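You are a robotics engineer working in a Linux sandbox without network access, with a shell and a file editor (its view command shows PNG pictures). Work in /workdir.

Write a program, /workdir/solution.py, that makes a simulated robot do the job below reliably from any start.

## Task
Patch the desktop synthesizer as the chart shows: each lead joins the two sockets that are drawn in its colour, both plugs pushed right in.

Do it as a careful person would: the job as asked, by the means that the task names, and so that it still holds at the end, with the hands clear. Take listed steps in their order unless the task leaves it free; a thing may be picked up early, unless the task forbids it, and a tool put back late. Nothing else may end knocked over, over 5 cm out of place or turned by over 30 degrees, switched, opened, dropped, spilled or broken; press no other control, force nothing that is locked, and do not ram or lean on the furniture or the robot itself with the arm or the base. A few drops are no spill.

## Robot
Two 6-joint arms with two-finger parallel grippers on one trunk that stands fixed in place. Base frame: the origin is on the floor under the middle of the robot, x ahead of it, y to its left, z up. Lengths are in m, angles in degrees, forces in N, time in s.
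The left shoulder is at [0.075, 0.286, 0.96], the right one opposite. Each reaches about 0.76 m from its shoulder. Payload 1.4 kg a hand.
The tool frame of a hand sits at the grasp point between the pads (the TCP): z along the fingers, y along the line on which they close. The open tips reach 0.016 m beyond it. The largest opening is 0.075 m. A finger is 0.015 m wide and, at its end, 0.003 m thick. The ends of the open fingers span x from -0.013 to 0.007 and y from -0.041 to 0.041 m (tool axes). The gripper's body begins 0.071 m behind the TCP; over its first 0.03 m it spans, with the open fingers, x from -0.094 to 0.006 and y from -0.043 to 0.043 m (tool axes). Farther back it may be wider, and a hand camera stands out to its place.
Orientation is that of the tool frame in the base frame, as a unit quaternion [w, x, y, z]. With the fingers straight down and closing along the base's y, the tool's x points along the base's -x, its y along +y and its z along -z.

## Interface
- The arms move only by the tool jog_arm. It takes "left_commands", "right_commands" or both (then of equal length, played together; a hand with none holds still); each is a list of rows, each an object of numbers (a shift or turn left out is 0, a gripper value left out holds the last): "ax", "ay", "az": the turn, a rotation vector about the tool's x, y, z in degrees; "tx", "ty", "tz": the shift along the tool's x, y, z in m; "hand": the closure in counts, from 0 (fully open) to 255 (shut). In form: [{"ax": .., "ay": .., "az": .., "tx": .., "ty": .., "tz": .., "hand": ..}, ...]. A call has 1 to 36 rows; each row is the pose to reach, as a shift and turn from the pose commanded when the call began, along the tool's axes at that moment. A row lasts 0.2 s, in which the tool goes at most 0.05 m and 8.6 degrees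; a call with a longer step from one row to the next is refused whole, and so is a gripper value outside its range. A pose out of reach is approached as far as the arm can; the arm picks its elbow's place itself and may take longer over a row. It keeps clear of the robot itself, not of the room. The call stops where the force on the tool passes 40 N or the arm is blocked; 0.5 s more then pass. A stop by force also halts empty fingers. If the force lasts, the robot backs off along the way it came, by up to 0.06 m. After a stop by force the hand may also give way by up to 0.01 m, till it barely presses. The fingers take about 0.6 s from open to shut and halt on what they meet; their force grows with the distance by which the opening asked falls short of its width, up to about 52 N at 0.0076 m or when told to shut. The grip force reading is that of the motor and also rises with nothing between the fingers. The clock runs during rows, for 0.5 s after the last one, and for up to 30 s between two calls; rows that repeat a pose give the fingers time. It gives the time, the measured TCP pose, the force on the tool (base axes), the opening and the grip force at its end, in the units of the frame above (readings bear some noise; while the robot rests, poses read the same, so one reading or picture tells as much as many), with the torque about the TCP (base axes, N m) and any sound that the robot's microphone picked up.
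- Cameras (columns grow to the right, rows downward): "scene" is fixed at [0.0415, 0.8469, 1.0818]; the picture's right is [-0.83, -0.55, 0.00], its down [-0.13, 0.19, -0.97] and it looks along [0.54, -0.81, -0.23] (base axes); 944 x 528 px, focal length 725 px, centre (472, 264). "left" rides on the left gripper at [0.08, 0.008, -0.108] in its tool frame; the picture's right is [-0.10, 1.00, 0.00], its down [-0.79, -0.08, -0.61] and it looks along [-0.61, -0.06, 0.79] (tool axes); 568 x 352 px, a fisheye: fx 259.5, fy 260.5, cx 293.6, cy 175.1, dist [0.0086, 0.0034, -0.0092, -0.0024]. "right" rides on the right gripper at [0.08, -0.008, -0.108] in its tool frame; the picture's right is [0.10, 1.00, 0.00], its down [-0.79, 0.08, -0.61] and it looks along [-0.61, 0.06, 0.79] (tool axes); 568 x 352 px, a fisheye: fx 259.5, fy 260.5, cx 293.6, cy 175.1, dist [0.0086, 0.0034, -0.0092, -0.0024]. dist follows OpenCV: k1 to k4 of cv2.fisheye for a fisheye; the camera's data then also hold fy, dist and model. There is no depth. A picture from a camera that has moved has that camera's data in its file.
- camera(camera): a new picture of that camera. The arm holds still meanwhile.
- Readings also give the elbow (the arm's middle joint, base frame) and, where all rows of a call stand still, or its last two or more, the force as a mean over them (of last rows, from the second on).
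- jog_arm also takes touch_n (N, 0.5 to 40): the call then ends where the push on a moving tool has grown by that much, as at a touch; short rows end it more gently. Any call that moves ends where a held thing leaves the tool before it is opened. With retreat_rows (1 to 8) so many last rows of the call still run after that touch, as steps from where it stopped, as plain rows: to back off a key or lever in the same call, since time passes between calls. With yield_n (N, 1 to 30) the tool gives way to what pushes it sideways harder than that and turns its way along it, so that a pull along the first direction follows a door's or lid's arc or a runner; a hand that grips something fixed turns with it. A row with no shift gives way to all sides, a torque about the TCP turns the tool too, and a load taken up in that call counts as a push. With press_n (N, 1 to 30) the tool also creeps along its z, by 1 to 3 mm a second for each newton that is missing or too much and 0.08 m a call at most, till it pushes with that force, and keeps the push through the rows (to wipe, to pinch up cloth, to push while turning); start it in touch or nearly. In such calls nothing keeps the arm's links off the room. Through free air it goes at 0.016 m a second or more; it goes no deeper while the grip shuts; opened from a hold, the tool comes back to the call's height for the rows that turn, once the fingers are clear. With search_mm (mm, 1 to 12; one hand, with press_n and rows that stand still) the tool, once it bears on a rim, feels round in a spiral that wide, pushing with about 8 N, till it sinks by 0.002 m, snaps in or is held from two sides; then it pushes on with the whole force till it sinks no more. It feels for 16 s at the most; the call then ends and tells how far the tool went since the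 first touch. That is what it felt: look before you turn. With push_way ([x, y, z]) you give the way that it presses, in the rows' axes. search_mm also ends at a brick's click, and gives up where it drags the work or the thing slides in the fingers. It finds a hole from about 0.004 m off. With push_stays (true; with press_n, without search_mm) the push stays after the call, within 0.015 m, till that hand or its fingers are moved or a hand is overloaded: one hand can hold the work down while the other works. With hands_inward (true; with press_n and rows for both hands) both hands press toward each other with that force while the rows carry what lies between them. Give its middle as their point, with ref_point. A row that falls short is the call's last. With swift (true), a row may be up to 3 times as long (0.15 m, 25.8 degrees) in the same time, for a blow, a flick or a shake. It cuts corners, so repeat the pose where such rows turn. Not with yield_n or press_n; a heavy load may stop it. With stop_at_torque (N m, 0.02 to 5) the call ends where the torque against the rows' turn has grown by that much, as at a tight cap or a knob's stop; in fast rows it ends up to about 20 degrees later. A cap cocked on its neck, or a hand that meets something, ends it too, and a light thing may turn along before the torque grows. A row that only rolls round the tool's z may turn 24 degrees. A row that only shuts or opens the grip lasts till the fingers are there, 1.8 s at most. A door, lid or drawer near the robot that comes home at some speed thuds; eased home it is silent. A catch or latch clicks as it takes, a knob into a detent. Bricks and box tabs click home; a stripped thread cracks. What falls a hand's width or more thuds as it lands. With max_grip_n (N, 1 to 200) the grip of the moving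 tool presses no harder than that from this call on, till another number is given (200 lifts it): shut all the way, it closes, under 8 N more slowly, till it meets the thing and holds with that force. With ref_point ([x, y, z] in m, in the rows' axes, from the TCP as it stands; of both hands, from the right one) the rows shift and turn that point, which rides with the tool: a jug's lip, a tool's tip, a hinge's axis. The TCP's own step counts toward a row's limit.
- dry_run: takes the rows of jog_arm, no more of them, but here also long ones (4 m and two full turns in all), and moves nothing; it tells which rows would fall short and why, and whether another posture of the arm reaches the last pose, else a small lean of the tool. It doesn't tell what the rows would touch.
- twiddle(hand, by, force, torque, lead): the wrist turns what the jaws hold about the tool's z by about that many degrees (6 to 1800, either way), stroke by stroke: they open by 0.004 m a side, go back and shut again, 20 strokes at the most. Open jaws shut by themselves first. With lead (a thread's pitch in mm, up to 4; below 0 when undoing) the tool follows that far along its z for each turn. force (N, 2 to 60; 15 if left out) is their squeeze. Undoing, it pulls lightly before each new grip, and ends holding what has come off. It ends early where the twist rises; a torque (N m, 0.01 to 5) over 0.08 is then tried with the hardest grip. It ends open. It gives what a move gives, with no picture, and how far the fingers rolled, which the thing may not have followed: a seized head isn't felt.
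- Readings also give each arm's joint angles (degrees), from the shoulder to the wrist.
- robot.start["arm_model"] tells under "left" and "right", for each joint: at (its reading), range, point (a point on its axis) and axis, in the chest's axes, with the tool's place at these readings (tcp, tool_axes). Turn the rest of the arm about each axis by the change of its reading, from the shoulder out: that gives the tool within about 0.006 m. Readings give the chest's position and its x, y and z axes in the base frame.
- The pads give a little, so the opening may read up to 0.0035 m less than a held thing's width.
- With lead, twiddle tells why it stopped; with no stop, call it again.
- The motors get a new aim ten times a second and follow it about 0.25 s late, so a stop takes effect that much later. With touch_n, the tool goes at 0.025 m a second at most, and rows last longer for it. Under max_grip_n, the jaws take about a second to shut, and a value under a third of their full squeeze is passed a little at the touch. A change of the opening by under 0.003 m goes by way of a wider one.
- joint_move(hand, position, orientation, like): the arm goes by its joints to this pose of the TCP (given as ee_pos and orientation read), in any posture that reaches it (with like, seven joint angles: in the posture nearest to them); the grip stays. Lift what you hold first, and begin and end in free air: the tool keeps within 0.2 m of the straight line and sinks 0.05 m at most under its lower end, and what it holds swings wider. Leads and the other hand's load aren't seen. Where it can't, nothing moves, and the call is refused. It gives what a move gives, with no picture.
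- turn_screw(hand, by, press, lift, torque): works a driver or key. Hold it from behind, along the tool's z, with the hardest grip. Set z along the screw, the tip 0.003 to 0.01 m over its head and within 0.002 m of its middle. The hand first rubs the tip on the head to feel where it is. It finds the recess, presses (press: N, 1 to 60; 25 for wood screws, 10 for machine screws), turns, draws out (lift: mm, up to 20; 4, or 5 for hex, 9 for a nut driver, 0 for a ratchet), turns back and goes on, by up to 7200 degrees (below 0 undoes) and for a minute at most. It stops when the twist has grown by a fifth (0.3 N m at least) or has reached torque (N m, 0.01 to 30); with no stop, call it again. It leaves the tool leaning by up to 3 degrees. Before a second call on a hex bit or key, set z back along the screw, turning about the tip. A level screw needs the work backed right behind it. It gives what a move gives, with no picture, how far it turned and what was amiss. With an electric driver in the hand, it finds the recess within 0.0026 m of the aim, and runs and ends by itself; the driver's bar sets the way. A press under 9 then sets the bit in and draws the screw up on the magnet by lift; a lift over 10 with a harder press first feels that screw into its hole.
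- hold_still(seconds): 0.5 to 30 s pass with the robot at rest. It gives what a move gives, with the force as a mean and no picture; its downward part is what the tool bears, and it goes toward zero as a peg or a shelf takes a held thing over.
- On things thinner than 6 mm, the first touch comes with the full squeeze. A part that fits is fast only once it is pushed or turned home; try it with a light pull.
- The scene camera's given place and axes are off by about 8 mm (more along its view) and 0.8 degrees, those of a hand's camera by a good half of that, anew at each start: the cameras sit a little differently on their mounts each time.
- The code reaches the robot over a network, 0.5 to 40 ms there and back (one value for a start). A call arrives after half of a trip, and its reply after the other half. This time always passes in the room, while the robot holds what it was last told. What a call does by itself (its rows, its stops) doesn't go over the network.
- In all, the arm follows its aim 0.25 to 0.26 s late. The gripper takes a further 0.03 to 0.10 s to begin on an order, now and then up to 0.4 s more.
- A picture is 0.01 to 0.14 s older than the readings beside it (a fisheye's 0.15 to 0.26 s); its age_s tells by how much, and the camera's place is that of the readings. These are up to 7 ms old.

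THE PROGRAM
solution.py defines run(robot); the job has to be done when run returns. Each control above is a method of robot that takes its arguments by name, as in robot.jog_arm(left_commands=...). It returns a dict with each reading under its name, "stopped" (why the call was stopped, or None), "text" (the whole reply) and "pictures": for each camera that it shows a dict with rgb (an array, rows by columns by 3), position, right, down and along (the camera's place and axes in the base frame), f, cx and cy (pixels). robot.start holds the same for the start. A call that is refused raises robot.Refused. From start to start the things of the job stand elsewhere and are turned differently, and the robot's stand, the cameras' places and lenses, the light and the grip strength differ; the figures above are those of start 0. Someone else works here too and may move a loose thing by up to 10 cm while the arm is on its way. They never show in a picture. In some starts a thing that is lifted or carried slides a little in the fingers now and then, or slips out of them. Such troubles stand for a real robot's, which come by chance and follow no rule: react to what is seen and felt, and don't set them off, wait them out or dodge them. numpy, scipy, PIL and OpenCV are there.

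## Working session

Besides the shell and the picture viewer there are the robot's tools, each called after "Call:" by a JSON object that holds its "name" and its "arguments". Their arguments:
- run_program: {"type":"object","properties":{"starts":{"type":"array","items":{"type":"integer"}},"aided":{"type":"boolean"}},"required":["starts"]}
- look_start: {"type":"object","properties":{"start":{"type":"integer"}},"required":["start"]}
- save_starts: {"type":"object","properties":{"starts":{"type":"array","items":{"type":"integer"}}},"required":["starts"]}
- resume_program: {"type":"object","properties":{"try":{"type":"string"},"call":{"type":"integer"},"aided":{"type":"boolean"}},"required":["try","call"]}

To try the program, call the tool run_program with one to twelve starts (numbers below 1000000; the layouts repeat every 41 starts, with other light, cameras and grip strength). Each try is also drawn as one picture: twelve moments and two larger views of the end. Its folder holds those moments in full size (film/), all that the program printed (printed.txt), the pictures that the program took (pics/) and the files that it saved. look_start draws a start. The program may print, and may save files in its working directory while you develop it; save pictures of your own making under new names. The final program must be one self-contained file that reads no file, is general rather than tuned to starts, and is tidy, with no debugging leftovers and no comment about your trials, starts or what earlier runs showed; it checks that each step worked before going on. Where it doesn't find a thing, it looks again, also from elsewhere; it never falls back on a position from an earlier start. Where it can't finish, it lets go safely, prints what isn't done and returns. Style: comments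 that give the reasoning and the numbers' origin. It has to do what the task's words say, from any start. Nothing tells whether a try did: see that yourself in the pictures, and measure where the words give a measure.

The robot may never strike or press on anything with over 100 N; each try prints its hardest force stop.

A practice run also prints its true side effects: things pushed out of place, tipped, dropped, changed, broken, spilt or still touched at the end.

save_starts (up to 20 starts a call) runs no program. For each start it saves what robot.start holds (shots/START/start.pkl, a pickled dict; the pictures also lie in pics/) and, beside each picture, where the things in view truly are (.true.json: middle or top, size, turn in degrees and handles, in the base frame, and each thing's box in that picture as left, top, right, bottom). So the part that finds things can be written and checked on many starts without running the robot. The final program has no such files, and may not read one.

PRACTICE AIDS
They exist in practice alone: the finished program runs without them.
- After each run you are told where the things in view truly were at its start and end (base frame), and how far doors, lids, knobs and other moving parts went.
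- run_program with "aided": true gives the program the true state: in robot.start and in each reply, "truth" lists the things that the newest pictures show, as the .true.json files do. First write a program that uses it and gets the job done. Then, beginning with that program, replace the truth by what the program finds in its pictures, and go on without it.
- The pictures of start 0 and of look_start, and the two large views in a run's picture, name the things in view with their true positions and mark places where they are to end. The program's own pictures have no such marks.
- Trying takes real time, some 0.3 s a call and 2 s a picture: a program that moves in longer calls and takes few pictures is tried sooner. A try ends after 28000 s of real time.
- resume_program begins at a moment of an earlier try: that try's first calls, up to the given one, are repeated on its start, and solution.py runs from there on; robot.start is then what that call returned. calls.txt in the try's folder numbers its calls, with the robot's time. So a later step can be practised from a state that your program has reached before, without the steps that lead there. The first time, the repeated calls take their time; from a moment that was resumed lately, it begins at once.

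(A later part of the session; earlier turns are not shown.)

```bash
cd /workdir; cat src/e_pin.py
```

```text
# ---------------------------------------------------------------- a plug on its way into a socket

FINGERTIP = np.array([0.007, 0.0, 0.016])      # its corner on the camera's side, tool frame
PUSH = 20.0                                    # N; a plug that stands upright snaps in at less


def note(*words):
    print(*words)


class Pin:
    """The held plug's pin over socket k. Its tip's place is reckoned from the socket's mouth, in
    the panel's axes.

    Seen from the tip, the arm yields 5 to 9 mm for each newton. So a force is made by adding to
    the command what that force bends the joints; the hand then keeps its attitude."""

    def __init__(self, arm, panel, k, held):
        self.arm, self.panel, self.k, self.tip = arm, panel, k, held_tip(held)
        self.J = np.kron(np.eye(2), panel.R.T) @ arm.jacobian(self.tip)
        # The way from which each joint comes. Those of shoulder and wrist that swing the tip
        # sideways come from opposite sides, so that the run-up stays near the socket.
        self.way = np.where(self.shift(-UP) < 0, -1, 1)
        self.way[4] = -self.way[0] * np.sign(self.J[:3, 0] @ self.J[:3, 4])
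        p, R = arm.pose()
        # The command that puts the tip on the socket's mouth.
        self.over = arm.reach(p - panel.R @ self.place(), R) + self.way * PLAY

    def shift(self, by, turned=(0, 0, 0)):
        return np.linalg.solve(self.J, np.r_[by, turned])

    def press(self, force, wobble=0.0, rows=2):
        """Additions to a command that press down with this force, circled by a sideways one."""
        circle = [heading(i * np.pi / 4) * min(1, i / 3, (rows - 1 - i) / 3) for i in range(rows)]
        return (wobble * np.array(circle) - UP * force) @ self.J[:3] / STIFFNESS

    def place(self):
        p, R = self.arm.pose()
        return self.panel.local(p + R @ self.tip) - SOCKETS[self.k]

    def is_in(self):
        return self.place()[2] < -0.0025

    def where(self):
        self.view = self.arm.picture()
        self.view.on_panel = self.arm.register(self.view, self.panel)
        if not self.arm.holds_plug():
            raise Trouble("the plug has left the fingers")
        return self.place()

    def hover(self, place, gain):
        """Brings the tip to a place just over the panel. The joints stick and slip by several
        millimetres, but after the same run-up they stop within 1 mm of the same place."""
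        goal, lift, back = self.over + self.shift(place), self.shift(UP * 0.014), self.way * PLAY
        self.arm.play([self.arm.q + 1.5 * lift] * 2 + [goal + a * lift - b * back for a, b in (
            (1, 0), (1, 4), (1, 4), (1, 2), (1, 0), (0.66, 0), (0.33, 0), (0, 0), (0, 0))])
        at = self.where()
        self.over = self.over + gain * self.shift(place - at)
        return at

    def land(self, height, wobble):
        start, down = self.arm.aim, self.shift(-UP * max(height, 0))
        forces = [self.press(0, 0, 1), self.press(2, 0, 1), self.press(4), self.press(5, wobble, 20 if wobble else 1)]
        self.arm.play([start + down / 2, *(start + down + np.vstack(forces))], pressing=True)
        return self.where()

    def measure(self):
        """The camera tells the way to the tip better than how far off it is; a touch on the flat
        between the rows of sockets tells that."""
        at = self.land(self.hover(np.array([0, 0.014 if self.k > 7 else -0.014, 0.008]), 1)[2], 0)
        if abs(at[2]) > 0.008:
            raise Trouble("the pin does not meet the panel where it should")
        p, R = self.arm.pose()
        sight = p + R @ self.tip - self.view.C
        sight = sight * at[2] / sight[2]
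        self.tip, self.over = self.tip - sight @ R, self.over + self.shift(sight @ self.panel.R)
        note("      touch", (at * 1e3).round(1), "tip", (self.tip * 1e3).round(1))

    def find_hole(self):
        """Sets the tip down where the hole most likely is, until it drops in. With a wobble, the
        socket's funnel takes it from 2.4 mm off; each miss rules that much out."""
        places = ground_grid(np.zeros(3), 0.012, 0.0005)
        chance = (1 + ((places[..., :2] / [0.002, 0.003]) ** 2).sum(-1)) ** -2
        for _ in range(12):
            goal = places.reshape(-1, 3)[cv2.GaussianBlur(chance, (0, 0), 3).argmax()]
            at = self.hover(goal + UP * 0.0035, 0.6)
            note("      hover", (at * 1e3).round(1), "goal", (goal * 1e3).round(1))
            if np.linalg.norm(flat(at - goal)) < 0.0022:
                at = self.land(at[2], 2)
                note("      landed", (at * 1e3).round(1))
                if self.is_in():
                    return
                chance *= np.where(np.linalg.norm(flat(places - at), axis=-1) < 0.0024, 0.1, 1)
        raise Trouble("the pin does not find socket %d" % self.k)

    def regrip(self, higher):
        """Lets the plug stand free in the socket for a moment, and takes it so much farther up."""
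        arm = self.arm
        p, R = arm.pose()
        arm.play([arm.q] * 2, pressing=True)
        arm.grip(0.017)
        if higher:
            arm.move((p + UP * higher, R), free=False)
        arm.grip(0, 30)
        self.tip = (p + R @ self.tip - arm.pose()[0]) @ arm.pose()[1]

    def push(self, force, attitude):
        """Turns the hand about the tip to this attitude and pushes; returns the tip's height."""
        arm = self.arm
        turned = turn_of(attitude @ arm.pose()[1].T) @ self.panel.R
        forces = np.vstack([self.press(7), self.press(10), self.press(13, 1, 8), self.press((13 + force) / 2),
                            self.press(force, 1.5, 12)])
        arm.play(arm.q + self.shift(-UP * max(PIN + self.place()[2], 0), turned) + forces, pressing=True)
        self.pushed = arm.force
        # Under load the links bend more than the readings tell, so it is eased for the look.
        arm.play([arm.q + self.press(2)[0]] * 3, pressing=True)
        return self.where()[2]

    def push_home(self):
        """The pin drops in by half its length; the rest takes a push. A firm grip would cock the
        plug in the socket, so the hand begins with one that lets it turn upright.

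        A cable that is caught under the plug's rim lifts it again by 2 mm once it is let go. So
        the plug is home only if it has snapped in, was let go, and then could be pushed no
        farther. Repeated and leaning pushes squeeze such a cable out. Returns whether it holds."""
        arm, upright, let_go = self.arm, self.arm.pose()[1], np.inf
        arm.grip(0, 14)
        for i, lean in enumerate((0, 0, 0, 7, 0, 0, -7, 0, 0)):
            height = self.push(PUSH if i else 15, upright @ turn([0, -lean * DEG, 0]))
            snapped = arm.heard.rfind("snap") > arm.heard.rfind("pop")
            fingers = height + (arm.pose()[1] @ (FINGERTIP - self.tip))[2]
            note("      pushed", i, lean, snapped, self.pushed)
            note("      depth", (self.place() * 1e3).round(1), "fingers %.1f" % (fingers * 1e3))
            if let_go - 0.001 < height < 0.0012 - PIN and lean == 0:
                break
            let_go = height if snapped and lean == 0 else np.inf
            if let_go < 0 or fingers < 0.003:
                self.regrip(0.009 * (fingers < 0.003))
            else:
                arm.grip(0, 30)
        return snapped

    def draw_out(self):
        """Pulls harder by small steps, for the soft arm leaps up as the plug comes free."""
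        arm, rest, low = self.arm, self.arm.q.copy(), self.place()[2]
        arm.grip(0)
        for force in range(6, 31, 3):
            if self.place()[2] > max(low + 0.004, -0.004):
                break
            arm.play(rest + self.press(-force, 0.7, 8), pressing=True)
            note("      draw", force, "%.1f" % (self.place()[2] * 1e3))
        else:
            raise Trouble("the plug does not come out of socket %d" % self.k)
        arm.play([arm.q + self.shift(UP * 0.015)] * 3)
```

```bash
cd /workdir; cat src/c_arm.py
```

```text
# ---------------------------------------------------------------- an arm

OPEN = 0.075
FINGER_CORNER = np.array([[0.0065, -0.039, 0.015], [0.0065, 0.039, 0.015]])   # open tips, as seen
# A joint trails its command by about this much (friction over stiffness), shoulder to wrist.
PLAY = np.array([0.33, 0.58, 0.45, 0.36, 0.42, 0.42]) * DEG
STIFFNESS = np.array([80.0, 80, 80, 10, 10, 10])      # N m per radian of a joint's lag
# Calibration state: steady joint offsets, backlash, camera mount (turn, shift), base shift.
OFFSETS, BACKLASH, MOUNT_TURN, MOUNT_SHIFT, BASE = (slice(*s) for s in
                                                    ((0, 6), (6, 12), (12, 15), (15, 18), (18, 21)))
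BACKLASH_SIGMA = 0.25 * DEG
UNCALIBRATED = np.diag(np.r_[[2 * DEG] * 6, [BACKLASH_SIGMA] * 6, [0.5 * DEG] * 3, [0.004] * 3, [0.012] * 3] ** 2)


class Trouble(Exception):
    """A step did not work out; the caller looks again and tries anew."""


class Arm:
    """One arm with its hand camera.

    The readings come from the motors and are off by degrees, so every picture that shows the
    panel updates a Kalman filter of the joints' offsets and the camera's mount. All poses
    that this class takes and gives are true ones, in the frame in which the panel was found."""

    def __init__(self, robot, name):
        self.robot, self.name = robot, name
        start = robot.start
        model = start["arm_model"][name]
        chest, axes = np.array(start["chest position"]), frame(start["chest axes"])
        self.moving = [i for i, (low, high) in enumerate(model["range"]) if high > low]
        self.q0 = np.array(model["at"])[self.moving] * DEG
        self.limits = np.array(model["range"])[self.moving] * DEG
        self.points = np.array(model["point"])[self.moving] @ axes.T + chest
        self.axes = unit(np.array(model["axis"])[self.moving] @ axes.T)
        self.p0, self.R0 = axes @ model["tcp"] + chest, axes @ frame(model["tool_axes"])
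        self.x = np.zeros(21)
        self.cov = UNCALIBRATED.copy()
        self.q, self.white, self.heard = self.q0, None, ""
        self.take(start)
        self.aim = self.q.copy()          # the joint angles last commanded
        camera = View(start["pictures"][name])
        p, R = self.forward(self.q)[:2]
        self.mount = R.T @ camera.R, R.T @ (camera.C - p)

    # -- kinematics

    def forward(self, q):
        """TCP place and frame at joint angles q, with the joints' axes and points."""
        R, t, axes, points = np.eye(3), np.zeros(3), [], []
        for axis, point, angle in zip(self.axes, self.points, q - self.q0):
            axes.append(R @ axis)
            points.append(R @ point + t)
            R = R @ turn(axis * angle)
            t = points[-1] - R @ point
        return R @ self.p0 + t, R @ self.R0, np.array(axes), np.array(points)

    def inverse(self, p, R, q):
        for _ in range(30):
            p1, R1, axes, points = self.forward(q)
            error = np.r_[p - p1, turn_of(R @ R1.T)]
            if np.abs(error).max() < 1e-5:
                return q
            J = np.vstack([np.cross(axes, p1 - points).T, axes.T])
            step = np.linalg.solve(J.T @ J + 1e-6 * np.eye(6), J.T @ error)
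            q = q + step * min(1, 0.5 / np.abs(step).max())
        return None

    def pose(self, q=None):
        p, R = self.forward((self.q if q is None else q) + self.x[OFFSETS] + self.x[BACKLASH])[:2]
        return p + self.x[BASE], R

    def jacobian(self, point, q=None):
        """How a point of the hand (tool frame) shifts and turns with each joint."""
        p, R, axes, points = self.forward((self.q if q is None else q) + self.x[OFFSETS])
        return np.vstack([np.cross(axes, p + R @ point - points).T, axes.T])

    def joints_for(self, p, R, margin=3 * DEG, near=None):
        """The readings at which the hand truly has this pose, or None if out of reach."""
        if near is None:      # an elbow-up posture that faces the place
            swing = azimuth(p - self.points[0])
            roll = wrap(azimuth(R[:, 0] - R[:, 2] * R[2, 0]) - swing - np.pi)
            near = np.array([swing * self.axes[0, 2], 0.7, 1.4, 0.9, np.pi / 2,
                             np.clip(roll * np.sign(self.axes[5, 2]), -2, 2)])
        offset = self.x[OFFSETS] + self.x[BACKLASH]
        q = self.inverse(p - self.x[BASE], R, near + offset)
        if q is None:
            return None
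        q = q - offset
        # A nearly straight elbow swings widely for small moves, and its friction reads as force.
        inside = (q > self.limits[:, 0] + margin).all() and (q < self.limits[:, 1] - margin).all()
        return q if inside and q[2] > 18 * DEG + 3 * margin else None

    def reach(self, p, R):
        """The same for a pose close to the present one, which has to be in reach."""
        q = self.joints_for(p, R, 0, self.q)
        if q is None:
            raise Trouble("the %s arm cannot reach %s" % (self.name, np.round(p, 3)))
        return q

    # -- readings and calibration

    def take(self, reply, loaded=False):
        name = self.name
        angles = np.array(reply[name + "_joint angles"])[self.moving] * DEG
        q = self.inverse(np.array(reply[name + "_ee_pos"]), quat_frame(reply[name + "_orientation"]), angles)
        q = angles if q is None else q
        # What is known of a joint's backlash fades as the joint travels or its load changes.
        keep = np.ones(21)
        keep[BACKLASH] = np.exp(-np.abs(q - self.q) / (4 * DEG) - 0.3 * loaded)
        self.x, self.cov = self.x * keep, self.cov * np.outer(keep, keep)
        self.cov += np.diag((1 - keep ** 2) * BACKLASH_SIGMA ** 2)
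        self.q, self.opening = q, reply[name + "_opening"]
        self.force = np.array(reply[name + "_force"])

    def place_camera(self, view):
        """Sets the view's pose from the calibration; returns its Jacobian in the state."""
        p, R, axes, points = self.forward(self.q + self.x[OFFSETS] + self.x[BACKLASH])
        C = p + R @ (self.mount[1] + self.x[MOUNT_SHIFT])
        view.R, view.C = R @ turn(self.x[MOUNT_TURN]) @ self.mount[0], C + self.x[BASE]
        view.hand, view.opening = (p + self.x[BASE], R), self.opening
        H = np.zeros((6, 21))
        H[:, OFFSETS] = H[:, BACKLASH] = np.vstack([axes.T, np.cross(axes, C - points).T])
        H[:3, MOUNT_TURN], H[3:, MOUNT_SHIFT], H[3:, BASE] = R, R, np.eye(3)
        return H

    def register(self, view, panel, seen=None):
        """Calibrates on the panel, beginning where find_panel has `seen` it. Returns whether the
        view agrees with the panel's place, or None if it shows too little of it."""
        H = self.place_camera(view)
        cov = H @ self.cov @ H.T
        if seen is None:
            x, info, share = track_panel(view, panel, cov, (9, 4, 2.5))
        else:
            x = np.r_[UP * wrap(panel.yaw - seen.yaw), panel.world(seen.local(view.C)) - view.C]
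            x, info, share = track_panel(view, panel, cov, (18, 9, 4, 2.5), x)
        if share is None or share < (0.4 if seen is None else 0.6):      # cables hide some edges
            return None if share is None else False
        gain = self.cov @ H.T @ np.linalg.inv(cov)
        self.x = self.x + gain @ x
        self.cov = self.cov - gain @ (cov - np.linalg.inv(info)) @ gain.T
        self.place_camera(view)
        return True

    def picture(self):
        reply = self.robot.camera(camera=self.name)
        self.heard += reply["text"]
        view = View(reply["pictures"][self.name])
        view.white = self.white
        self.place_camera(view)
        return view

    def register_fingers(self, views):
        """Calibrates the mount on the open fingertips. They stay dark in every view while the
        background changes, so the brightest of the views shows them cleanly."""
        view, bright = views[0], np.max([v.grey for v in views], 0)

        def expected(x):
            R, C = turn(x[MOUNT_TURN]) @ self.mount[0], self.mount[1] + x[MOUNT_SHIFT]
            return view.pixel(FINGER_CORNER, R, C).ravel()

        seen = [finger_corner(bright, uv) for uv in expected(self.x).reshape(2, 2)]
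        if any(s is None for s in seen):
            return False
        H = np.stack([(expected(self.x + 1e-5 * e) - expected(self.x)) / 1e-5 for e in np.eye(21)], 1)
        error, spread = np.ravel(seen) - expected(self.x), H @ self.cov @ H.T + 0.5 ** 2 * np.eye(4)
        if error @ np.linalg.solve(spread, error) > 40:
            return False
        gain = self.cov @ H.T @ np.linalg.inv(spread)
        self.x, self.cov = self.x + gain @ error, self.cov - gain @ H @ self.cov
        return True

    # -- motion

    def commands(self, path, opening=None):
        """Joint readings as rows: shifts and turns from the pose last commanded."""
        p0, R0 = self.forward(self.aim)[:2]
        rows = []
        for q in path:
            p, R = self.forward(q)[:2]
            values = np.r_[(p - p0) @ R0, turn_of(R0.T @ R) / DEG].tolist()
            rows.append(dict(zip(("tx", "ty", "tz", "ax", "ay", "az"), values)))
            if opening is not None:
                rows[-1]["hand"] = int(round(255 * (1 - opening / OPEN)))
        return {self.name + "_commands": rows}

    def play(self, path, opening=None, pressing=False, **options):
        """Commands a list of joint readings as rows; long steps are split to fit a row. An arm
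        that is `pressing` may be stopped as blocked, which only ends the press."""
        rows, last = [], self.aim
        for q in path:
            (p0, R0), (p1, R1) = self.forward(last)[:2], self.forward(q)[:2]
            n = int(max(np.linalg.norm(p1 - p0) / 0.036, np.linalg.norm(turn_of(R0.T @ R1)) / (6.5 * DEG),
                        np.abs(q - last).max() / (8 * DEG))) + 1
            rows += list(np.linspace(last, q, n + 1)[1:])
            last = q
        for first in range(0, len(rows), 36):
            part = rows[first:first + 36]
            try:
                reply = self.robot.jog_arm(**self.commands(part, opening), **options)
            except self.robot.Refused as why:
                raise Trouble("a move of the %s arm was refused: %s" % (self.name, why)) from None
            self.take(reply, pressing)
            self.aim = part[-1]
            self.heard += reply["text"]
            # A row on the way that fell short does no harm if the last one was reached.
            missed = np.linalg.norm(self.forward(self.aim)[0] - self.forward(self.q)[0])
            if reply["stopped"] or ("out of reach" in reply["text"] and (pressing or missed > 0.02)):
                self.aim = self.q.copy()
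                if pressing:
                    return
                raise Trouble("the %s arm was stopped: %s" % (self.name, reply["stopped"] or "out of reach"))

    def line(self, q, p, R, step):
        """Joint readings along the straight way from q to a pose. The hand turns as it would
        if the joints went evenly, which keeps the wrist within its range."""
        goal = self.joints_for(p, R, 1.2 * DEG)
        if goal is None:
            raise Trouble("the %s arm cannot reach %s" % (self.name, np.round(p, 3)))
        p0 = self.pose(q)[0]
        n = int(max(np.linalg.norm(p - p0) / step, np.abs(goal - q).max() / (7 * DEG))) + 1
        path = []
        for a in np.arange(1, n + 1) / n:
            even = q + a * (goal - q)
            straight = self.joints_for(p0 + a * (p - p0), self.pose(even)[1], 1.2 * DEG, even)
            path.append(even if straight is None else straight)
        return path

    def path(self, poses, step):
        """Joint commands straight through the poses (place, frame), `step` metres a row. Each
        joint's command leads it by its play, so that it comes to rest at the goal."""
        path = [self.q]
        for p, R in poses:
            path += self.line(path[-1], p, R, step)
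        return [q + PLAY * np.clip((q - before) / (0.15 * DEG), -1, 1) for before, q in zip(path, path[1:])]

    def allows(self, *poses, then=()):
        """Whether the way through these poses, and `then` these joint commands, are in reach and
        keep off the robot itself."""
        try:
            path = self.path(poses, 0.06)
            path = path[::-1][::len(path) // 30 + 1][::-1] + list(then)
            return "fall short" not in self.robot.dry_run(**self.commands(path))["text"]
        except (Trouble, self.robot.Refused):
            return False

    def move(self, *poses, opening=None, step=0.03, free=True):
        if not poses:
            return
        path = self.path(poses, step)
        self.play(path + path[-1:] * (2 if len(path) > 2 else 1), opening)
        if free:
            # The robot does not tell its command. What is missed in free air is partly chance
            # and partly an error in the command as it is reckoned here.
            missed = self.reach(*poses[-1]) - self.q
            self.aim = self.q + np.clip(self.aim - self.q - 0.35 * missed, -2.5 * PLAY, 2.5 * PLAY)

    def holds_plug(self):
        """A plug's body reads 10 mm wide in a firm grip; the cable or nothing read far less."""
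        return 0.008 < self.opening < 0.013

    def grip(self, opening, force=200):
        self.play([self.aim] * 2, opening, pressing=True, max_grip_n=force)


def finger_corner(grey, uv):
    """The top end of a dark finger within some 20 px of uv, or None."""
    zoom, x0, y0 = 6, int(uv[0]) - 24, int(uv[1]) - 22
    patch = cv2.resize(grey[y0:y0 + 48, x0:x0 + 48], None, fx=zoom, fy=zoom, interpolation=cv2.INTER_CUBIC)
    dark, bright = np.percentile(patch, 4), np.percentile(patch[:30 * zoom], 35)
    _, labels, stats, _ = cv2.connectedComponentsWithStats((patch < (dark + bright) / 2).astype(np.uint8))
    top, height = stats[:, cv2.CC_STAT_TOP], stats[:, cv2.CC_STAT_HEIGHT]
    fingers = 1 + np.flatnonzero(((top + height == len(patch)) & (top > 0) & (height > 6 * zoom))[1:])
    if bright < 1.6 * dark or len(fingers) != 1:
        return None
    columns = np.flatnonzero(labels[top[fingers[0]] + 3 * zoom] == fingers[0])
    if not 3 * zoom < len(columns) < 11 * zoom:
        return None
    return np.array([x0 + (columns.mean() + 0.5) / zoom - 0.5, y0 + top[fingers[0]] / zoom - 0.5])
```

```bash
cd /workdir; sed -n 288,368p src/f_job.py; cat dev/full.py; cat dev/build.sh; cat dev/ed.py; cat dev/q.sh
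```

```text
            if pose is None or looks > 8:
                raise Trouble("the %s plug cannot be gripped as it lies" % colour)
            self.travel(arm, *self.approach_pose(arm, pose, plug, heights[0]), opening=NARROW)
            found = self.note_plugs(self.look(arm), colour)
            looks += 1
            if not found:
                raise Trouble("the %s plug is no longer where it was" % colour)
            before, plug = plug, min(found, key=lambda f: np.linalg.norm(f.centre - plug.centre))
            moved = np.linalg.norm(flat(plug.centre - before.centre))
            if moved > 0.015 or plug.axis @ before.axis < np.cos(20 * DEG):
                heights = [0.025, 0.008] if moved < 0.03 else [0.06, 0.025, 0.008]
            else:
                heights.pop(0)
        pose = self.grasp_pose(arm, plug, facing)
        if pose is None:
            raise Trouble("the %s plug cannot be gripped as it lies" % colour)
        # The soft arm is sent 5 mm too deep, so that the fingertips surely reach the table.
        p, R = pose
        arm.move((p - UP * 0.0055, R), step=0.01, free=False)
        arm.grip(0)
        self.seen[colour] = []
        arm.move((p + UP * 0.04, R))
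        self.check_hold(arm, colour)

    def check_hold(self, arm, colour):
        """The body reads 10 mm wide in a firm grip; the cable or nothing read far less."""
        if not 0.008 < arm.opening < 0.013:
            raise Trouble("the %s hand does not hold the %s plug" % (arm.name, colour))

    def lay(self, arm, colour, hang, behind, landings, goal):
        """Lifts the lead until its other plug hangs free, sets that down at the first of the
        landings that the robot allows, and pays the cable out on the way to the goal pose.
        The free plug hangs `hang` below the hand, and `behind` it as seen from the camera."""
        table = self.panel.table
        p, R = arm.pose()
        # Straight up from close by, the wrist would meet the robot's shoulder.
        rise = self.above(arm, np.r_[max(p[0], 0.35), p[1:]], R, table + hang + 0.05)
        for landing in itertools.islice(landings, 25):
            over = np.r_[landing[:2], table] + unit(flat(goal[1][:, 0])) * behind
            between = np.r_[(0.45 * over + 0.55 * goal[0])[:2], goal[0][2]]
            top = self.above(arm, over, goal[1], table + hang + 0.05)
            down = (self.above(arm, over, goal[1], table + hang - 0.005)
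                    + self.above(arm, between, goal[1], table + 0.6 * hang) + [goal])
            if top and arm.allows(*rise, *top, *down):
                break
        else:
            raise Trouble("no way to lay the %s lead" % colour)
        self.expected[colour] = [landing]
        arm.move(*rise, step=0.02)
        arm.move(*top, step=0.015)
        self.check_hold(arm, colour)
        self.robot.hold_still(seconds=2)
        arm.move(*down, step=0.015)
        self.check_hold(arm, colour)

    def free_place(self, arm, colour, facing):
        """Where this arm can lay a plug so that the left hand can take it: (plug, pose). Once it
        is let go, the cable's twist turns it by up to 45 degrees, so there has to be room."""
        spots = self.map.points[::3, ::3].reshape(-1, 3)
        ground, room = self.map.room(self.panel)(spots), self.map.room(self.panel, colour)(spots)
        far = np.linalg.norm(flat(spots - self.left.points[0]), axis=1)
        worth = (np.minimum(ground, 0.08) + np.minimum(room, 0.045) + np.minimum(self.panel.gap(spots), 0.13) / 2
                 - 0.4 * np.maximum(far - 0.42, 0) - 0.6 * np.maximum(0.33 - spots[:, 0], 0) - 0.1 * np.abs(spots[:, 1]))
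        spots = [spots[i] for i in np.argsort(-worth)[:400] if ground[i] > 0.04 and room[i] > 0.015]
        for (off, turned), spot, way in itertools.product(((0.04, 45), (0.02, 20)), spots, (180, 150, -150)):
            laid = Plug(spot + UP * RADIUS, heading(way * DEG), 1)
            if self.can_grip(arm, laid, facing, 0.015) and self.can_grip(self.left, laid, 1, off, turned * DEG):
                return laid, next(self.grasp_poses(arm, laid, facing))
        raise Trouble("no free place for the %s lead" % colour)

    def lay_loose(self, arm, colour, facing, drop):
        """Lays the held lead out on the free table, and lets go of its plug `drop` above that."""
        laid, (p, R) = self.free_place(arm, colour, facing)
        ways = np.array([heading(azimuth(-laid.axis) + a) for a in np.arange(-70, 71, 10) * DEG])
        lanes = laid.centre + ways[:, None] * np.linspace(0.08, 0.28, 6)[:, None]
        ground, room = self.map.room(self.panel)(lanes).min(1), self.map.room(self.panel, colour)(lanes).mean(1)
        worth = 3 * np.minimum(ground, 0.06) + np.minimum(room, 0.04) - 0.03 * ways @ laid.axis
        self.lay(arm, colour, 0.335, 0.05, laid.centre + 0.22 * ways[np.argsort(-worth)], (p + UP * 0.035, R))
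        arm.move((p + UP * drop, R), step=0.01, free=False)
        arm.grip(NARROW)
        arm.move((p + UP * 0.07, R))
def experiment(robot):
    instrument(robot,STEPS,('insert',))
    real_run(robot)
#!/bin/bash
# build.sh [experiment.py]: src parts (+ development harness) -> solution.py
cd /workdir
if [ -z "$1" ]; then cat src/[a-z]_*.py > solution.py; else cat src/[a-z]_*.py dev/harness.py dev/log.py "$@" > solution.py; fi
python3 -c "import ast;ast.parse(open('solution.py').read())"
def edit(p,*pairs):
    p='/workdir/'+p; s=open(p).read()
    for a,b in pairs:
        if isinstance(a,tuple):
            i=s.index(a[0]); j=s.index(a[1],i) if a[1] else len(s); s=s[:i]+b+s[j:]
        else:
            assert a in s,(p,a); s=s.replace(a,b)
    open(p,'w').write(s)
#!/bin/bash
# q.sh RUN [first [count]]: one line for each step
for d in /workdir/runs/$1*; do echo "== $(basename $d)"; python3 /workdir/dev/brief.py $d | tail -n +${2:-1} | head -n ${3:-90} | cut -c1-${W:-330}; done
```

```bash
cd /workdir; cat src/d_sight.py
```

```text
# ---------------------------------------------------------------- colours, the chart, plugs

# Hues of the five plastics once the grey table is taken as white. They scatter by about 4
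# degrees; wood and the orange things on the table lie near 22, between red and yellow.
HUES = {"red": 2, "yellow": 48, "green": 129, "blue": 224, "purple": 265}


def table_white(views, panel):
    """The camera's colour for grey: that of the table just before and beside the case."""
    grid = panel.world(ground_grid(-UP * CASE_HEIGHT, 0.24, 0.005)).reshape(-1, 3)
    grid = grid[(np.abs(panel.gap(grid) - 0.04) < 0.02) & (panel.local(grid)[:, 1] < 0)]
    seen = np.vstack([sample(v.rgb.astype(np.float32), v.pixel(grid), 0) for v in views])
    seen = seen[seen.sum(1) > 0.6 * np.percentile(seen.sum(1), 90)]
    return np.median(seen, 0)


def chroma(view, colour):
    """Each pixel's colourfulness as a complex number; this plastic's hue lies along the real axis."""
    rgb = cv2.GaussianBlur(view.rgb.astype(np.float32), (0, 0), 0.6) / view.white.astype(np.float32)
    r, g, b = np.moveaxis(rgb, -1, 0)
    return ((r - (g + b) / 2) + 0.866j * (g - b)) / (rgb.max(-1) + 0.1) * np.exp(-1j * HUES[colour] * DEG)


def coverage(view, colour):
    """For each pixel, how surely (0 to 1) it shows this plastic. The plastics' saturation is
    0.35 to 0.65, that of the cream panel under 0.15."""
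    c = chroma(view, colour)
    near_hue = np.clip((17 * DEG + 0.015 / (np.abs(c) + 0.01) - np.abs(np.angle(c))) / (8 * DEG), 0, 1)
    return (np.clip((c.real - 0.12) / 0.24, 0, 1) * near_hue).astype(np.float32)


def thick_places(cover, least):
    """Coloured spots at least `least` px in radius that stand free: (places, radii), widest first."""
    depth = cv2.distanceTransform((cover > 0.45).astype(np.uint8), cv2.DIST_L2, 5)
    depth = cv2.GaussianBlur(depth, (0, 0), 0.8)
    rows, columns = np.nonzero((depth >= least) & (depth >= cv2.dilate(depth, np.ones((9, 9)))))
    places, radii = np.stack([columns, rows], 1).astype(float), depth[rows, columns]
    free = [np.mean(around(cover, at, 2 * r + 3)) < 0.4 for at, r in zip(places, radii)]
    order = [i for i in np.argsort(-radii) if free[i]][:60]
    return places[order], radii[order]


def around(image, at, radius):
    angles = np.arange(24) * np.pi / 12
    return sample(image, at + radius * np.stack([np.cos(angles), np.sin(angles)], 1), 0)


def chart_link(view, colour, near):
    """A colour's two discs on the chart: one on the dark stripe, one lower down on the light
    paper, and a line between them, within 0.35 m of `near`. Returns their pixels, or None."""
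    tint = chroma(view, colour).real.astype(np.float32)
    places, radii = thick_places(coverage(view, colour), 1.8)
    close = np.linalg.norm(np.cross(view.ray(places), near - view.C), axis=1) < 0.35
    places, radii = places[close], radii[close]
    rings = [np.median(around(view.grey, at, 2 * r + 3)) for at, r in zip(places, radii)]
    ground = np.array(rings) / view.white.mean()      # the paper is about as light as the table
    rise = view.ray(places)[:, 2]
    best = (0, None)
    for i, j in itertools.permutations(range(len(places)), 2):
        size, length = min(radii[i], radii[j]), np.linalg.norm(places[i] - places[j])
        if (ground[j] > max(0.7, 1.5 * ground[i]) and rise[i] > rise[j] and 4 < length / size < 35
                and max(radii[i], radii[j]) < 1.7 * size):
            way = np.linspace(places[i], places[j], 30)
            across = unit(places[j] - places[i])[::-1] * [1, -1]
            line = np.max([sample(tint, way + k * across, 0) for k in (-1, 0, 1)], 0)
            aside = np.max([sample(tint, way + k * (size + 4) * across, 0) for k in (-1, 1)], 0)
            stands_out = np.mean(line - aside > 0.06)
            if stands_out > 0.7 and size * stands_out > best[0]:
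                best = (size * stands_out, places[[i, j]])
    return best[1]


def read_chart(view, panel):
    """Which sockets each colour joins: {colour: (output, input)}, or None if not legible.

    The discs lie on the chart's grid of two rows by eight. Every way of numbering them is
    tried; the right one fits a square-angled grid whose dark stripe ends beside the outer
    columns."""
    links = [chart_link(view, colour, panel.world([0, 0.25, 0.08])) for colour in HUES]
    if any(link is None for link in links):
        return None
    pixels = np.array(links).transpose(1, 0, 2)
    rays = view.ray(pixels)
    ahead = unit(rays.sum((0, 1)))
    right = unit(np.cross(ahead, UP))
    axes = np.array([right, np.cross(ahead, right), ahead])
    seen = rays @ axes.T
    seen = seen[..., :2] / seen[..., 2:]
    rank = np.argsort(np.argsort(seen[..., 0]))
    # The stripe ends 0.62 columns beyond the outer sockets: points on both sides of both ends.
    ends = np.array([[[(3.5 + s * (4.12 + d), row, 1) for row in np.linspace(-0.3, 0.3, 7)]
                      for d in (-0.17, 0.13)] for s in (-1, 1)])
    best = (0.3, None)
    for outputs, inputs in itertools.product(itertools.combinations(range(8), 5), repeat=2):
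        columns = np.array([np.array(outputs)[rank[0]], np.array(inputs)[rank[1]]])
        grid = np.stack([columns, np.repeat([[0], [1]], 5, 1), np.ones((2, 5))], -1).reshape(-1, 3)
        H = cv2.findHomography(grid[:, :2], seen.reshape(-1, 2))[0]
        if H is None:
            continue
        H = axes.T @ H
        miss = np.abs(view.pixel(view.C + grid @ H.T) - pixels.reshape(-1, 2)).max()
        if miss < 3 and abs(unit(H[:, 0]) @ unit(H[:, 1])) < 0.3:
            tone = np.median(sample(view.log, view.pixel(view.C + ends @ H.T)), -1)
            step = np.nansum(tone[:, 1] - tone[:, 0])
            if step > best[0]:
                best = (step, columns)
    if best[1] is None:
        return None
    return {colour: (int(back), 8 + int(front)) for colour, (back, front) in zip(HUES, best[1].T)}


# A plug along its axis, from the middle of its 52 mm: the pin's tip, and the front and rear of
# the 11 mm body. Behind that, a taper of 10 mm leads to the cable.
TIP, FRONT, REAR, RADIUS = 0.026, 0.012, -0.016, 0.0055
PIN = TIP - FRONT


def plug_pattern():
    """Test points just inside and outside a plug's outline: (along the axis, across it, toward
    the front rim's far side; in m) and their weights, + where it is coloured, - where not."""
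    rows = []
    for s in (-1, 1):
        for along in range(-14, 11, 4):
            rows += [(along, 4.2 * s, 0, 1), (along, 6.9 * s, 0, -1)]
        rows += [(10.5, 3 * s, 4.4, 3), (13.5, 3 * s, 4.4, -3), (18, 3 * s, 4.4, -1.5), (23, 2 * s, 0, -1),
                 (5, 1.5 * s, 0, 1), (-8, 1.5 * s, 0, 1), (-20, 2.6 * s, 0, 1), (-21, 5.6 * s, 0, -1),
                 (-26, 4.4 * s, 0, -1), (-27, 0.3 * s, 0, 1.5), (-32, 4.8 * s, 0, -1)]
    rows = np.array(rows, float)
    return rows[:, :3] * 1e-3, rows[:, 3] / rows[rows[:, 3] > 0, 3].sum()


PLUG_POINTS, PLUG_WEIGHTS = plug_pattern()


def fine_outline():
    """Pairs of test points astride those parts of a plug's outline that tell its length, and that
    also show between the fingers; their weights, and which of them belong to the pin."""
    rows = []
    for s in (-1, 1):
        rows += [(11.9, s * 5.3 * np.sin(a), 5.3 * np.cos(a), 0.8, 0, 1.5) for a in (0.2, 0.5, 0.8)]
        rows += [(-16 - d, s * (4.2 - 0.19 * d), 0, 0, s * 0.55, 1) for d in (2, 4, 6, 7.5, 8.5)]
        rows += [(-15.7, s * 4.9, -1.5, -1, 0, 1), (-25.3, s * 2.3, -0.8, -1.2, 0, 3), (-28, s * 1.6, 0, 0, s * 0.55, 1)]
        rows += [(d, s * 1.75, 0, 0, s * 0.7, 0.6) for d in (19, 22)] + [(26.4, s * 0.5, 0, 1, 0, 1.5)]
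    rows = np.array(rows, float)
    points, step = rows[:, :3] * 1e-3, np.c_[rows[:, 3:5], 0 * rows[:, 0]] * 1e-3
    return np.vstack([points - step, points + step]), rows[:, 5] / rows[:, 5].sum(), rows[:, 0] > 12


OUTLINE, OUTLINE_WEIGHTS, ON_PIN = fine_outline()


def outline_points(view, pattern, centres, axes):
    """Where a pattern's test points lie for plugs at these poses."""
    sight = unit(centres - view.C)
    across = unit(np.cross(axes, sight))
    rim = np.cross(across, axes) * -np.sign((axes * sight).sum(-1, keepdims=True))
    return centres[:, None] + pattern @ np.stack([axes, across, rim], 1)


def plug_match(view, cover, centres, axes):
    """How well plugs at these poses fit the coloured area: 1 for a perfect fit."""
    return sample(cover, view.pixel(outline_points(view, PLUG_POINTS, centres, axes)), 0) @ PLUG_WEIGHTS


def darkness_image(views):
    """Every plastic is dark in at least one of red, green and blue. Of several views from the
    same hand, the brightest shows what it holds against the clearest ground."""
    image = np.max([(v.rgb / v.white).min(-1) for v in views], 0)
    return cv2.GaussianBlur(image.astype(np.float32), (0, 0), 0.5)


def outline_match(view, image, centres, axes):
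    """The mean step in brightness across the outline; the shiny pin's may go either way."""
    inner, outer = np.split(sample(image, view.pixel(outline_points(view, OUTLINE, centres, axes)), 0), 2, axis=1)
    return np.where(ON_PIN, np.abs(outer - inner), outer - inner) @ OUTLINE_WEIGHTS


def climb(score, x, steps, rounds=7):
    """Pattern search for the maximum of a function that scores many rows of parameters at once."""
    offsets = np.array(list(itertools.product((-1, 0, 1), repeat=len(x))))
    for _ in range(rounds):
        for _ in range(4):
            values = score(x + offsets * steps)
            x = x + offsets[values.argmax()] * steps
            if values.max() <= values[len(values) // 2]:
                break
        steps = np.multiply(steps, 0.6)
    return x, float(values.max())


class Plug:
    """A plug that lies somewhere: its middle, the way its pin points, and how well it matched."""

    def __init__(self, centre, axis, score):
        self.centre, self.axis, self.score = centre, axis, score


def fit_plug(view, cover, image, uv, level, known):
    """The plug that best fits the coloured spot at uv, and lies with its axis near this level."""
    at, sight = view.on_level(uv, level), view.ray(uv) / -view.ray(uv)[2]

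    def poses(x):
        # The cable may hold a plug's rear up; the plug then rests on its pin's tip.
        ahead, dip = x[:, 2], np.abs(x[:, 3])
        axes = np.stack([np.cos(ahead) * np.cos(dip), np.sin(ahead) * np.cos(dip), -np.sin(dip)], 1)
        rise = np.maximum(FRONT * np.sin(dip), TIP * np.sin(dip) - 0.004)
        return at + x[:, :2] @ np.eye(3)[:2] - rise[:, None] * sight, axes

    def coarse(x):
        return plug_match(view, cover, *poses(x)) - 0.15 * np.abs(x[:, 3])

    def fine(x):
        return outline_match(view, image, *poses(x)) + 0.5 * plug_match(view, cover, *poses(x))

    tries = np.array([(*(heading(a)[:2] * s), a, 0) for a in np.arange(36) * 10 * DEG
                      for s in np.arange(-0.01, 0.0161, 0.002)])
    values, fits = coarse(tries), []
    # Where its rear is in shadow or hidden, it fits nearly as well turned about. Then the way
    # counts that a clear view has shown before.
    for way in (1, -1):
        first = np.where(way * np.cos(tries[:, 2] - tries[values.argmax(), 2]) > 0, values, -1).argmax()
        x, value = climb(coarse, tries[first], [0.001, 0.001, 4 * DEG, 8 * DEG])
        rank = value
        if value > 0.5 and np.linalg.norm(at - view.C) < 0.22:      # so near, the outline's length tells the dip
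            slid = np.array([(*(x[:2] + heading(x[2])[:2] * s), x[2], dip)
                             for s in np.arange(-0.006, 0.0061, 0.0005) for dip in np.arange(0, 46, 3) * DEG])
            x, rank = climb(fine, slid[fine(slid).argmax()], [0.0004, 0.0004, 2 * DEG, 2 * DEG], 4)
        centres, axes = poses(x[None])
        if any(p.score > 0.8 and np.linalg.norm(p.centre - at) < 0.03 and p.axis @ axes[0] > 0.6 for p in known):
            rank += 0.2
        fits.append((rank * (value > 0.5), Plug(centres[0], axes[0], value)))
    return max(fits, key=lambda fit: fit[0])[1]


def find_plugs(view, panel, colour, standing, known):
    """The plugs of a colour that lie on the table, best first. `standing` names sockets in which
    a plug of this colour stands. That is passed over, and so is all that shows against the panel
    or behind it, where loops of cable and the chart's marks may look like plugs."""
    level = panel.table + RADIUS
    # A gleam may take the colour from one facet of the body, which is 4 mm wide.
    facet = 2 * round(0.002 * view.f[0] / np.linalg.norm(view.on_level(view.c, level) - view.C)) + 1
    disc = cv2.getStructuringElement(cv2.MORPH_ELLIPSE, (facet, facet))
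    cover = cv2.morphologyEx(coverage(view, colour), cv2.MORPH_CLOSE, disc)
    image = 0.4 * np.log(darkness_image([view]) + 0.08)      # so that edges in shadow count as much
    for k in standing:
        foot, top = view.pixel(panel.world(SOCKETS[k] + [0 * UP, UP * 0.04]))
        width = 0.02 * view.f[0] / np.linalg.norm(panel.world(SOCKETS[k]) - view.C)
        cv2.line(cover, tuple(foot.astype(int)), tuple(top.astype(int)), 0, int(width) + 1)
    found = []
    for uv, radius in zip(*thick_places(cover, 1.6)):
        at = view.on_level(uv, level)
        distance, (x, y, _) = np.linalg.norm(at - view.C), panel.local(at)
        if panel.gap(view.on_level(uv, panel.centre[2])) < 0 or (abs(x) < CASE[0] and y > -CASE[1]):
            continue
        known = any(np.linalg.norm(at - plug.centre) < 0.022 and plug.score > 0.85 for plug in found)
        if not known and distance < 0.6 and 0.0028 < radius * distance / view.f[0] < 0.008:
            found.append(fit_plug(view, cover, image, uv, level, known))
    found.sort(key=lambda plug: -plug.score)
    return [plug for i, plug in enumerate(found) if plug.score > 0.53
            and all(np.linalg.norm(flat(plug.centre - better.centre)) > 0.022 for better in found[:i])]


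def stands_in(view, panel, k, colour):
    """How well the view shows a plug of this colour upright in socket k, be it only half in:
    1 for a perfect fit."""
    places = ground_grid(SOCKETS[k] + UP * FRONT, 0.002, 0.001).reshape(-1, 3)
    centres = panel.world(np.vstack([places + UP * raised for raised in (0, 0.004, 0.008)]))
    return float(plug_match(view, coverage(view, colour), centres, 0 * centres - UP).max())


def held_axis(held):
    """A held plug is (x, y, z) of its middle in the tool frame, its angle from the tool's z
    toward x, and its skew toward y."""
    angle, skew = held[..., 3], held[..., 4]
    return np.stack([np.sin(angle) * np.cos(skew), np.sin(skew), np.cos(angle) * np.cos(skew)], -1)


def held_tip(held):
    return held[..., :3] + TIP * held_axis(held)


def find_held_plug(views, guess, spread):
    """The plug between the fingers, and how well it matches. In their shadow its colour is lost,
    so its outline is used. The camera looks along the gap between the pads: the distance shows
    only in the plug's width and the angle in its length, hence the pull toward the guess."""
    image, (p, R) = darkness_image(views), views[-1].hand
    sight = unit(guess[:3] - (views[-1].C - p) @ R)
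    axes = np.array([np.cross([0, 1, 0], sight), [0, 1, 0], sight])

    def pose(x):
        return guess + np.c_[x[:, :3] @ axes, x[:, 3:]]

    def match(held):
        return outline_match(views[-1], image, p + held[:, :3] @ R.T, held_axis(held) @ R.T)

    def score(x):
        return match(pose(x)) - 0.004 * (((pose(x) - guess) / spread) ** 2).sum(1)

    tries = np.array(list(itertools.product(np.arange(-15, 16) * 0.0007, np.arange(-2, 3) * 0.0005,
                                            np.arange(-2, 3) * 0.005, np.arange(-20, 21, 4) * DEG,
                                            np.arange(-1, 2) * 2.5 * DEG)))
    starts = tries[np.argsort(-score(tries))[:200:25]]
    x, _ = max((climb(score, x, [0.0004, 0.0003, 0.002, 2 * DEG, 1 * DEG], 4) for x in starts), key=lambda r: r[1])
    return pose(x[None])[0], float(match(pose(x[None]))[0])


class TableMap:
    """What the hand cameras last saw on the table's level: bare table, a lead, or something else."""
    CELL, BARE, OTHER = 0.005, len(HUES), len(HUES) + 1

    def __init__(self, panel):
        self.points = ground_grid(np.array([0.45, 0.15, panel.table]), 0.6, self.CELL)
        self.label = np.full(self.points.shape[:2], self.OTHER)

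    def update(self, view, panel):
        uv, way = view.pixel(self.points), view.C - self.points
        behind_case = panel.gap(self.points + way * CASE_HEIGHT / way[..., 2:]) < 0.008
        seen = view.shows(self.points) & (unit(way)[..., 2] > 0.45) & ~behind_case
        rgb = cv2.GaussianBlur(view.rgb.astype(np.float32), (0, 0), 1.5) / view.white.astype(np.float32)
        rgb = sample(rgb, uv, 0)
        # The floor is brown, and darker than the table even where that lies in the arm's shadow.
        bare = (rgb.mean(-1) > 0.45) & (np.ptp(rgb, axis=-1) < 0.17 * rgb.max(-1))
        label = np.where(bare, self.BARE, self.OTHER)
        for i, colour in enumerate(HUES):
            lead = cv2.dilate((coverage(view, colour) > 0.4).astype(np.float32), np.ones((7, 7)))
            label[sample(lead, uv, 0) > 0] = i
        self.label[seen] = label[seen]

    def room(self, panel, colour=None):
        """A function: how far points lie from the table's edge, the case, the chart and other
        things. With a colour, also from the leads of all other colours."""
        # Leads and specks of shadow are narrow; the floor, which may look yellow, is not.
        free = cv2.morphologyEx((self.label == self.BARE).astype(np.uint8), cv2.MORPH_CLOSE, np.ones((7, 7))) > 0
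        if colour:
            free &= (self.label >= self.BARE) | (self.label == list(HUES).index(colour))
        local = panel.local(self.points)
        chart = (local[..., 1] > CASE[1]) & (np.abs(local[..., 0]) < 0.26)
        free &= (panel.gap(self.points) > 0) & ~chart
        distance = cv2.distanceTransform(free.astype(np.uint8), cv2.DIST_L2, 5) * self.CELL
        return lambda points: sample(distance, (points - self.points[0, 0])[..., :2] / self.CELL, 0)
```

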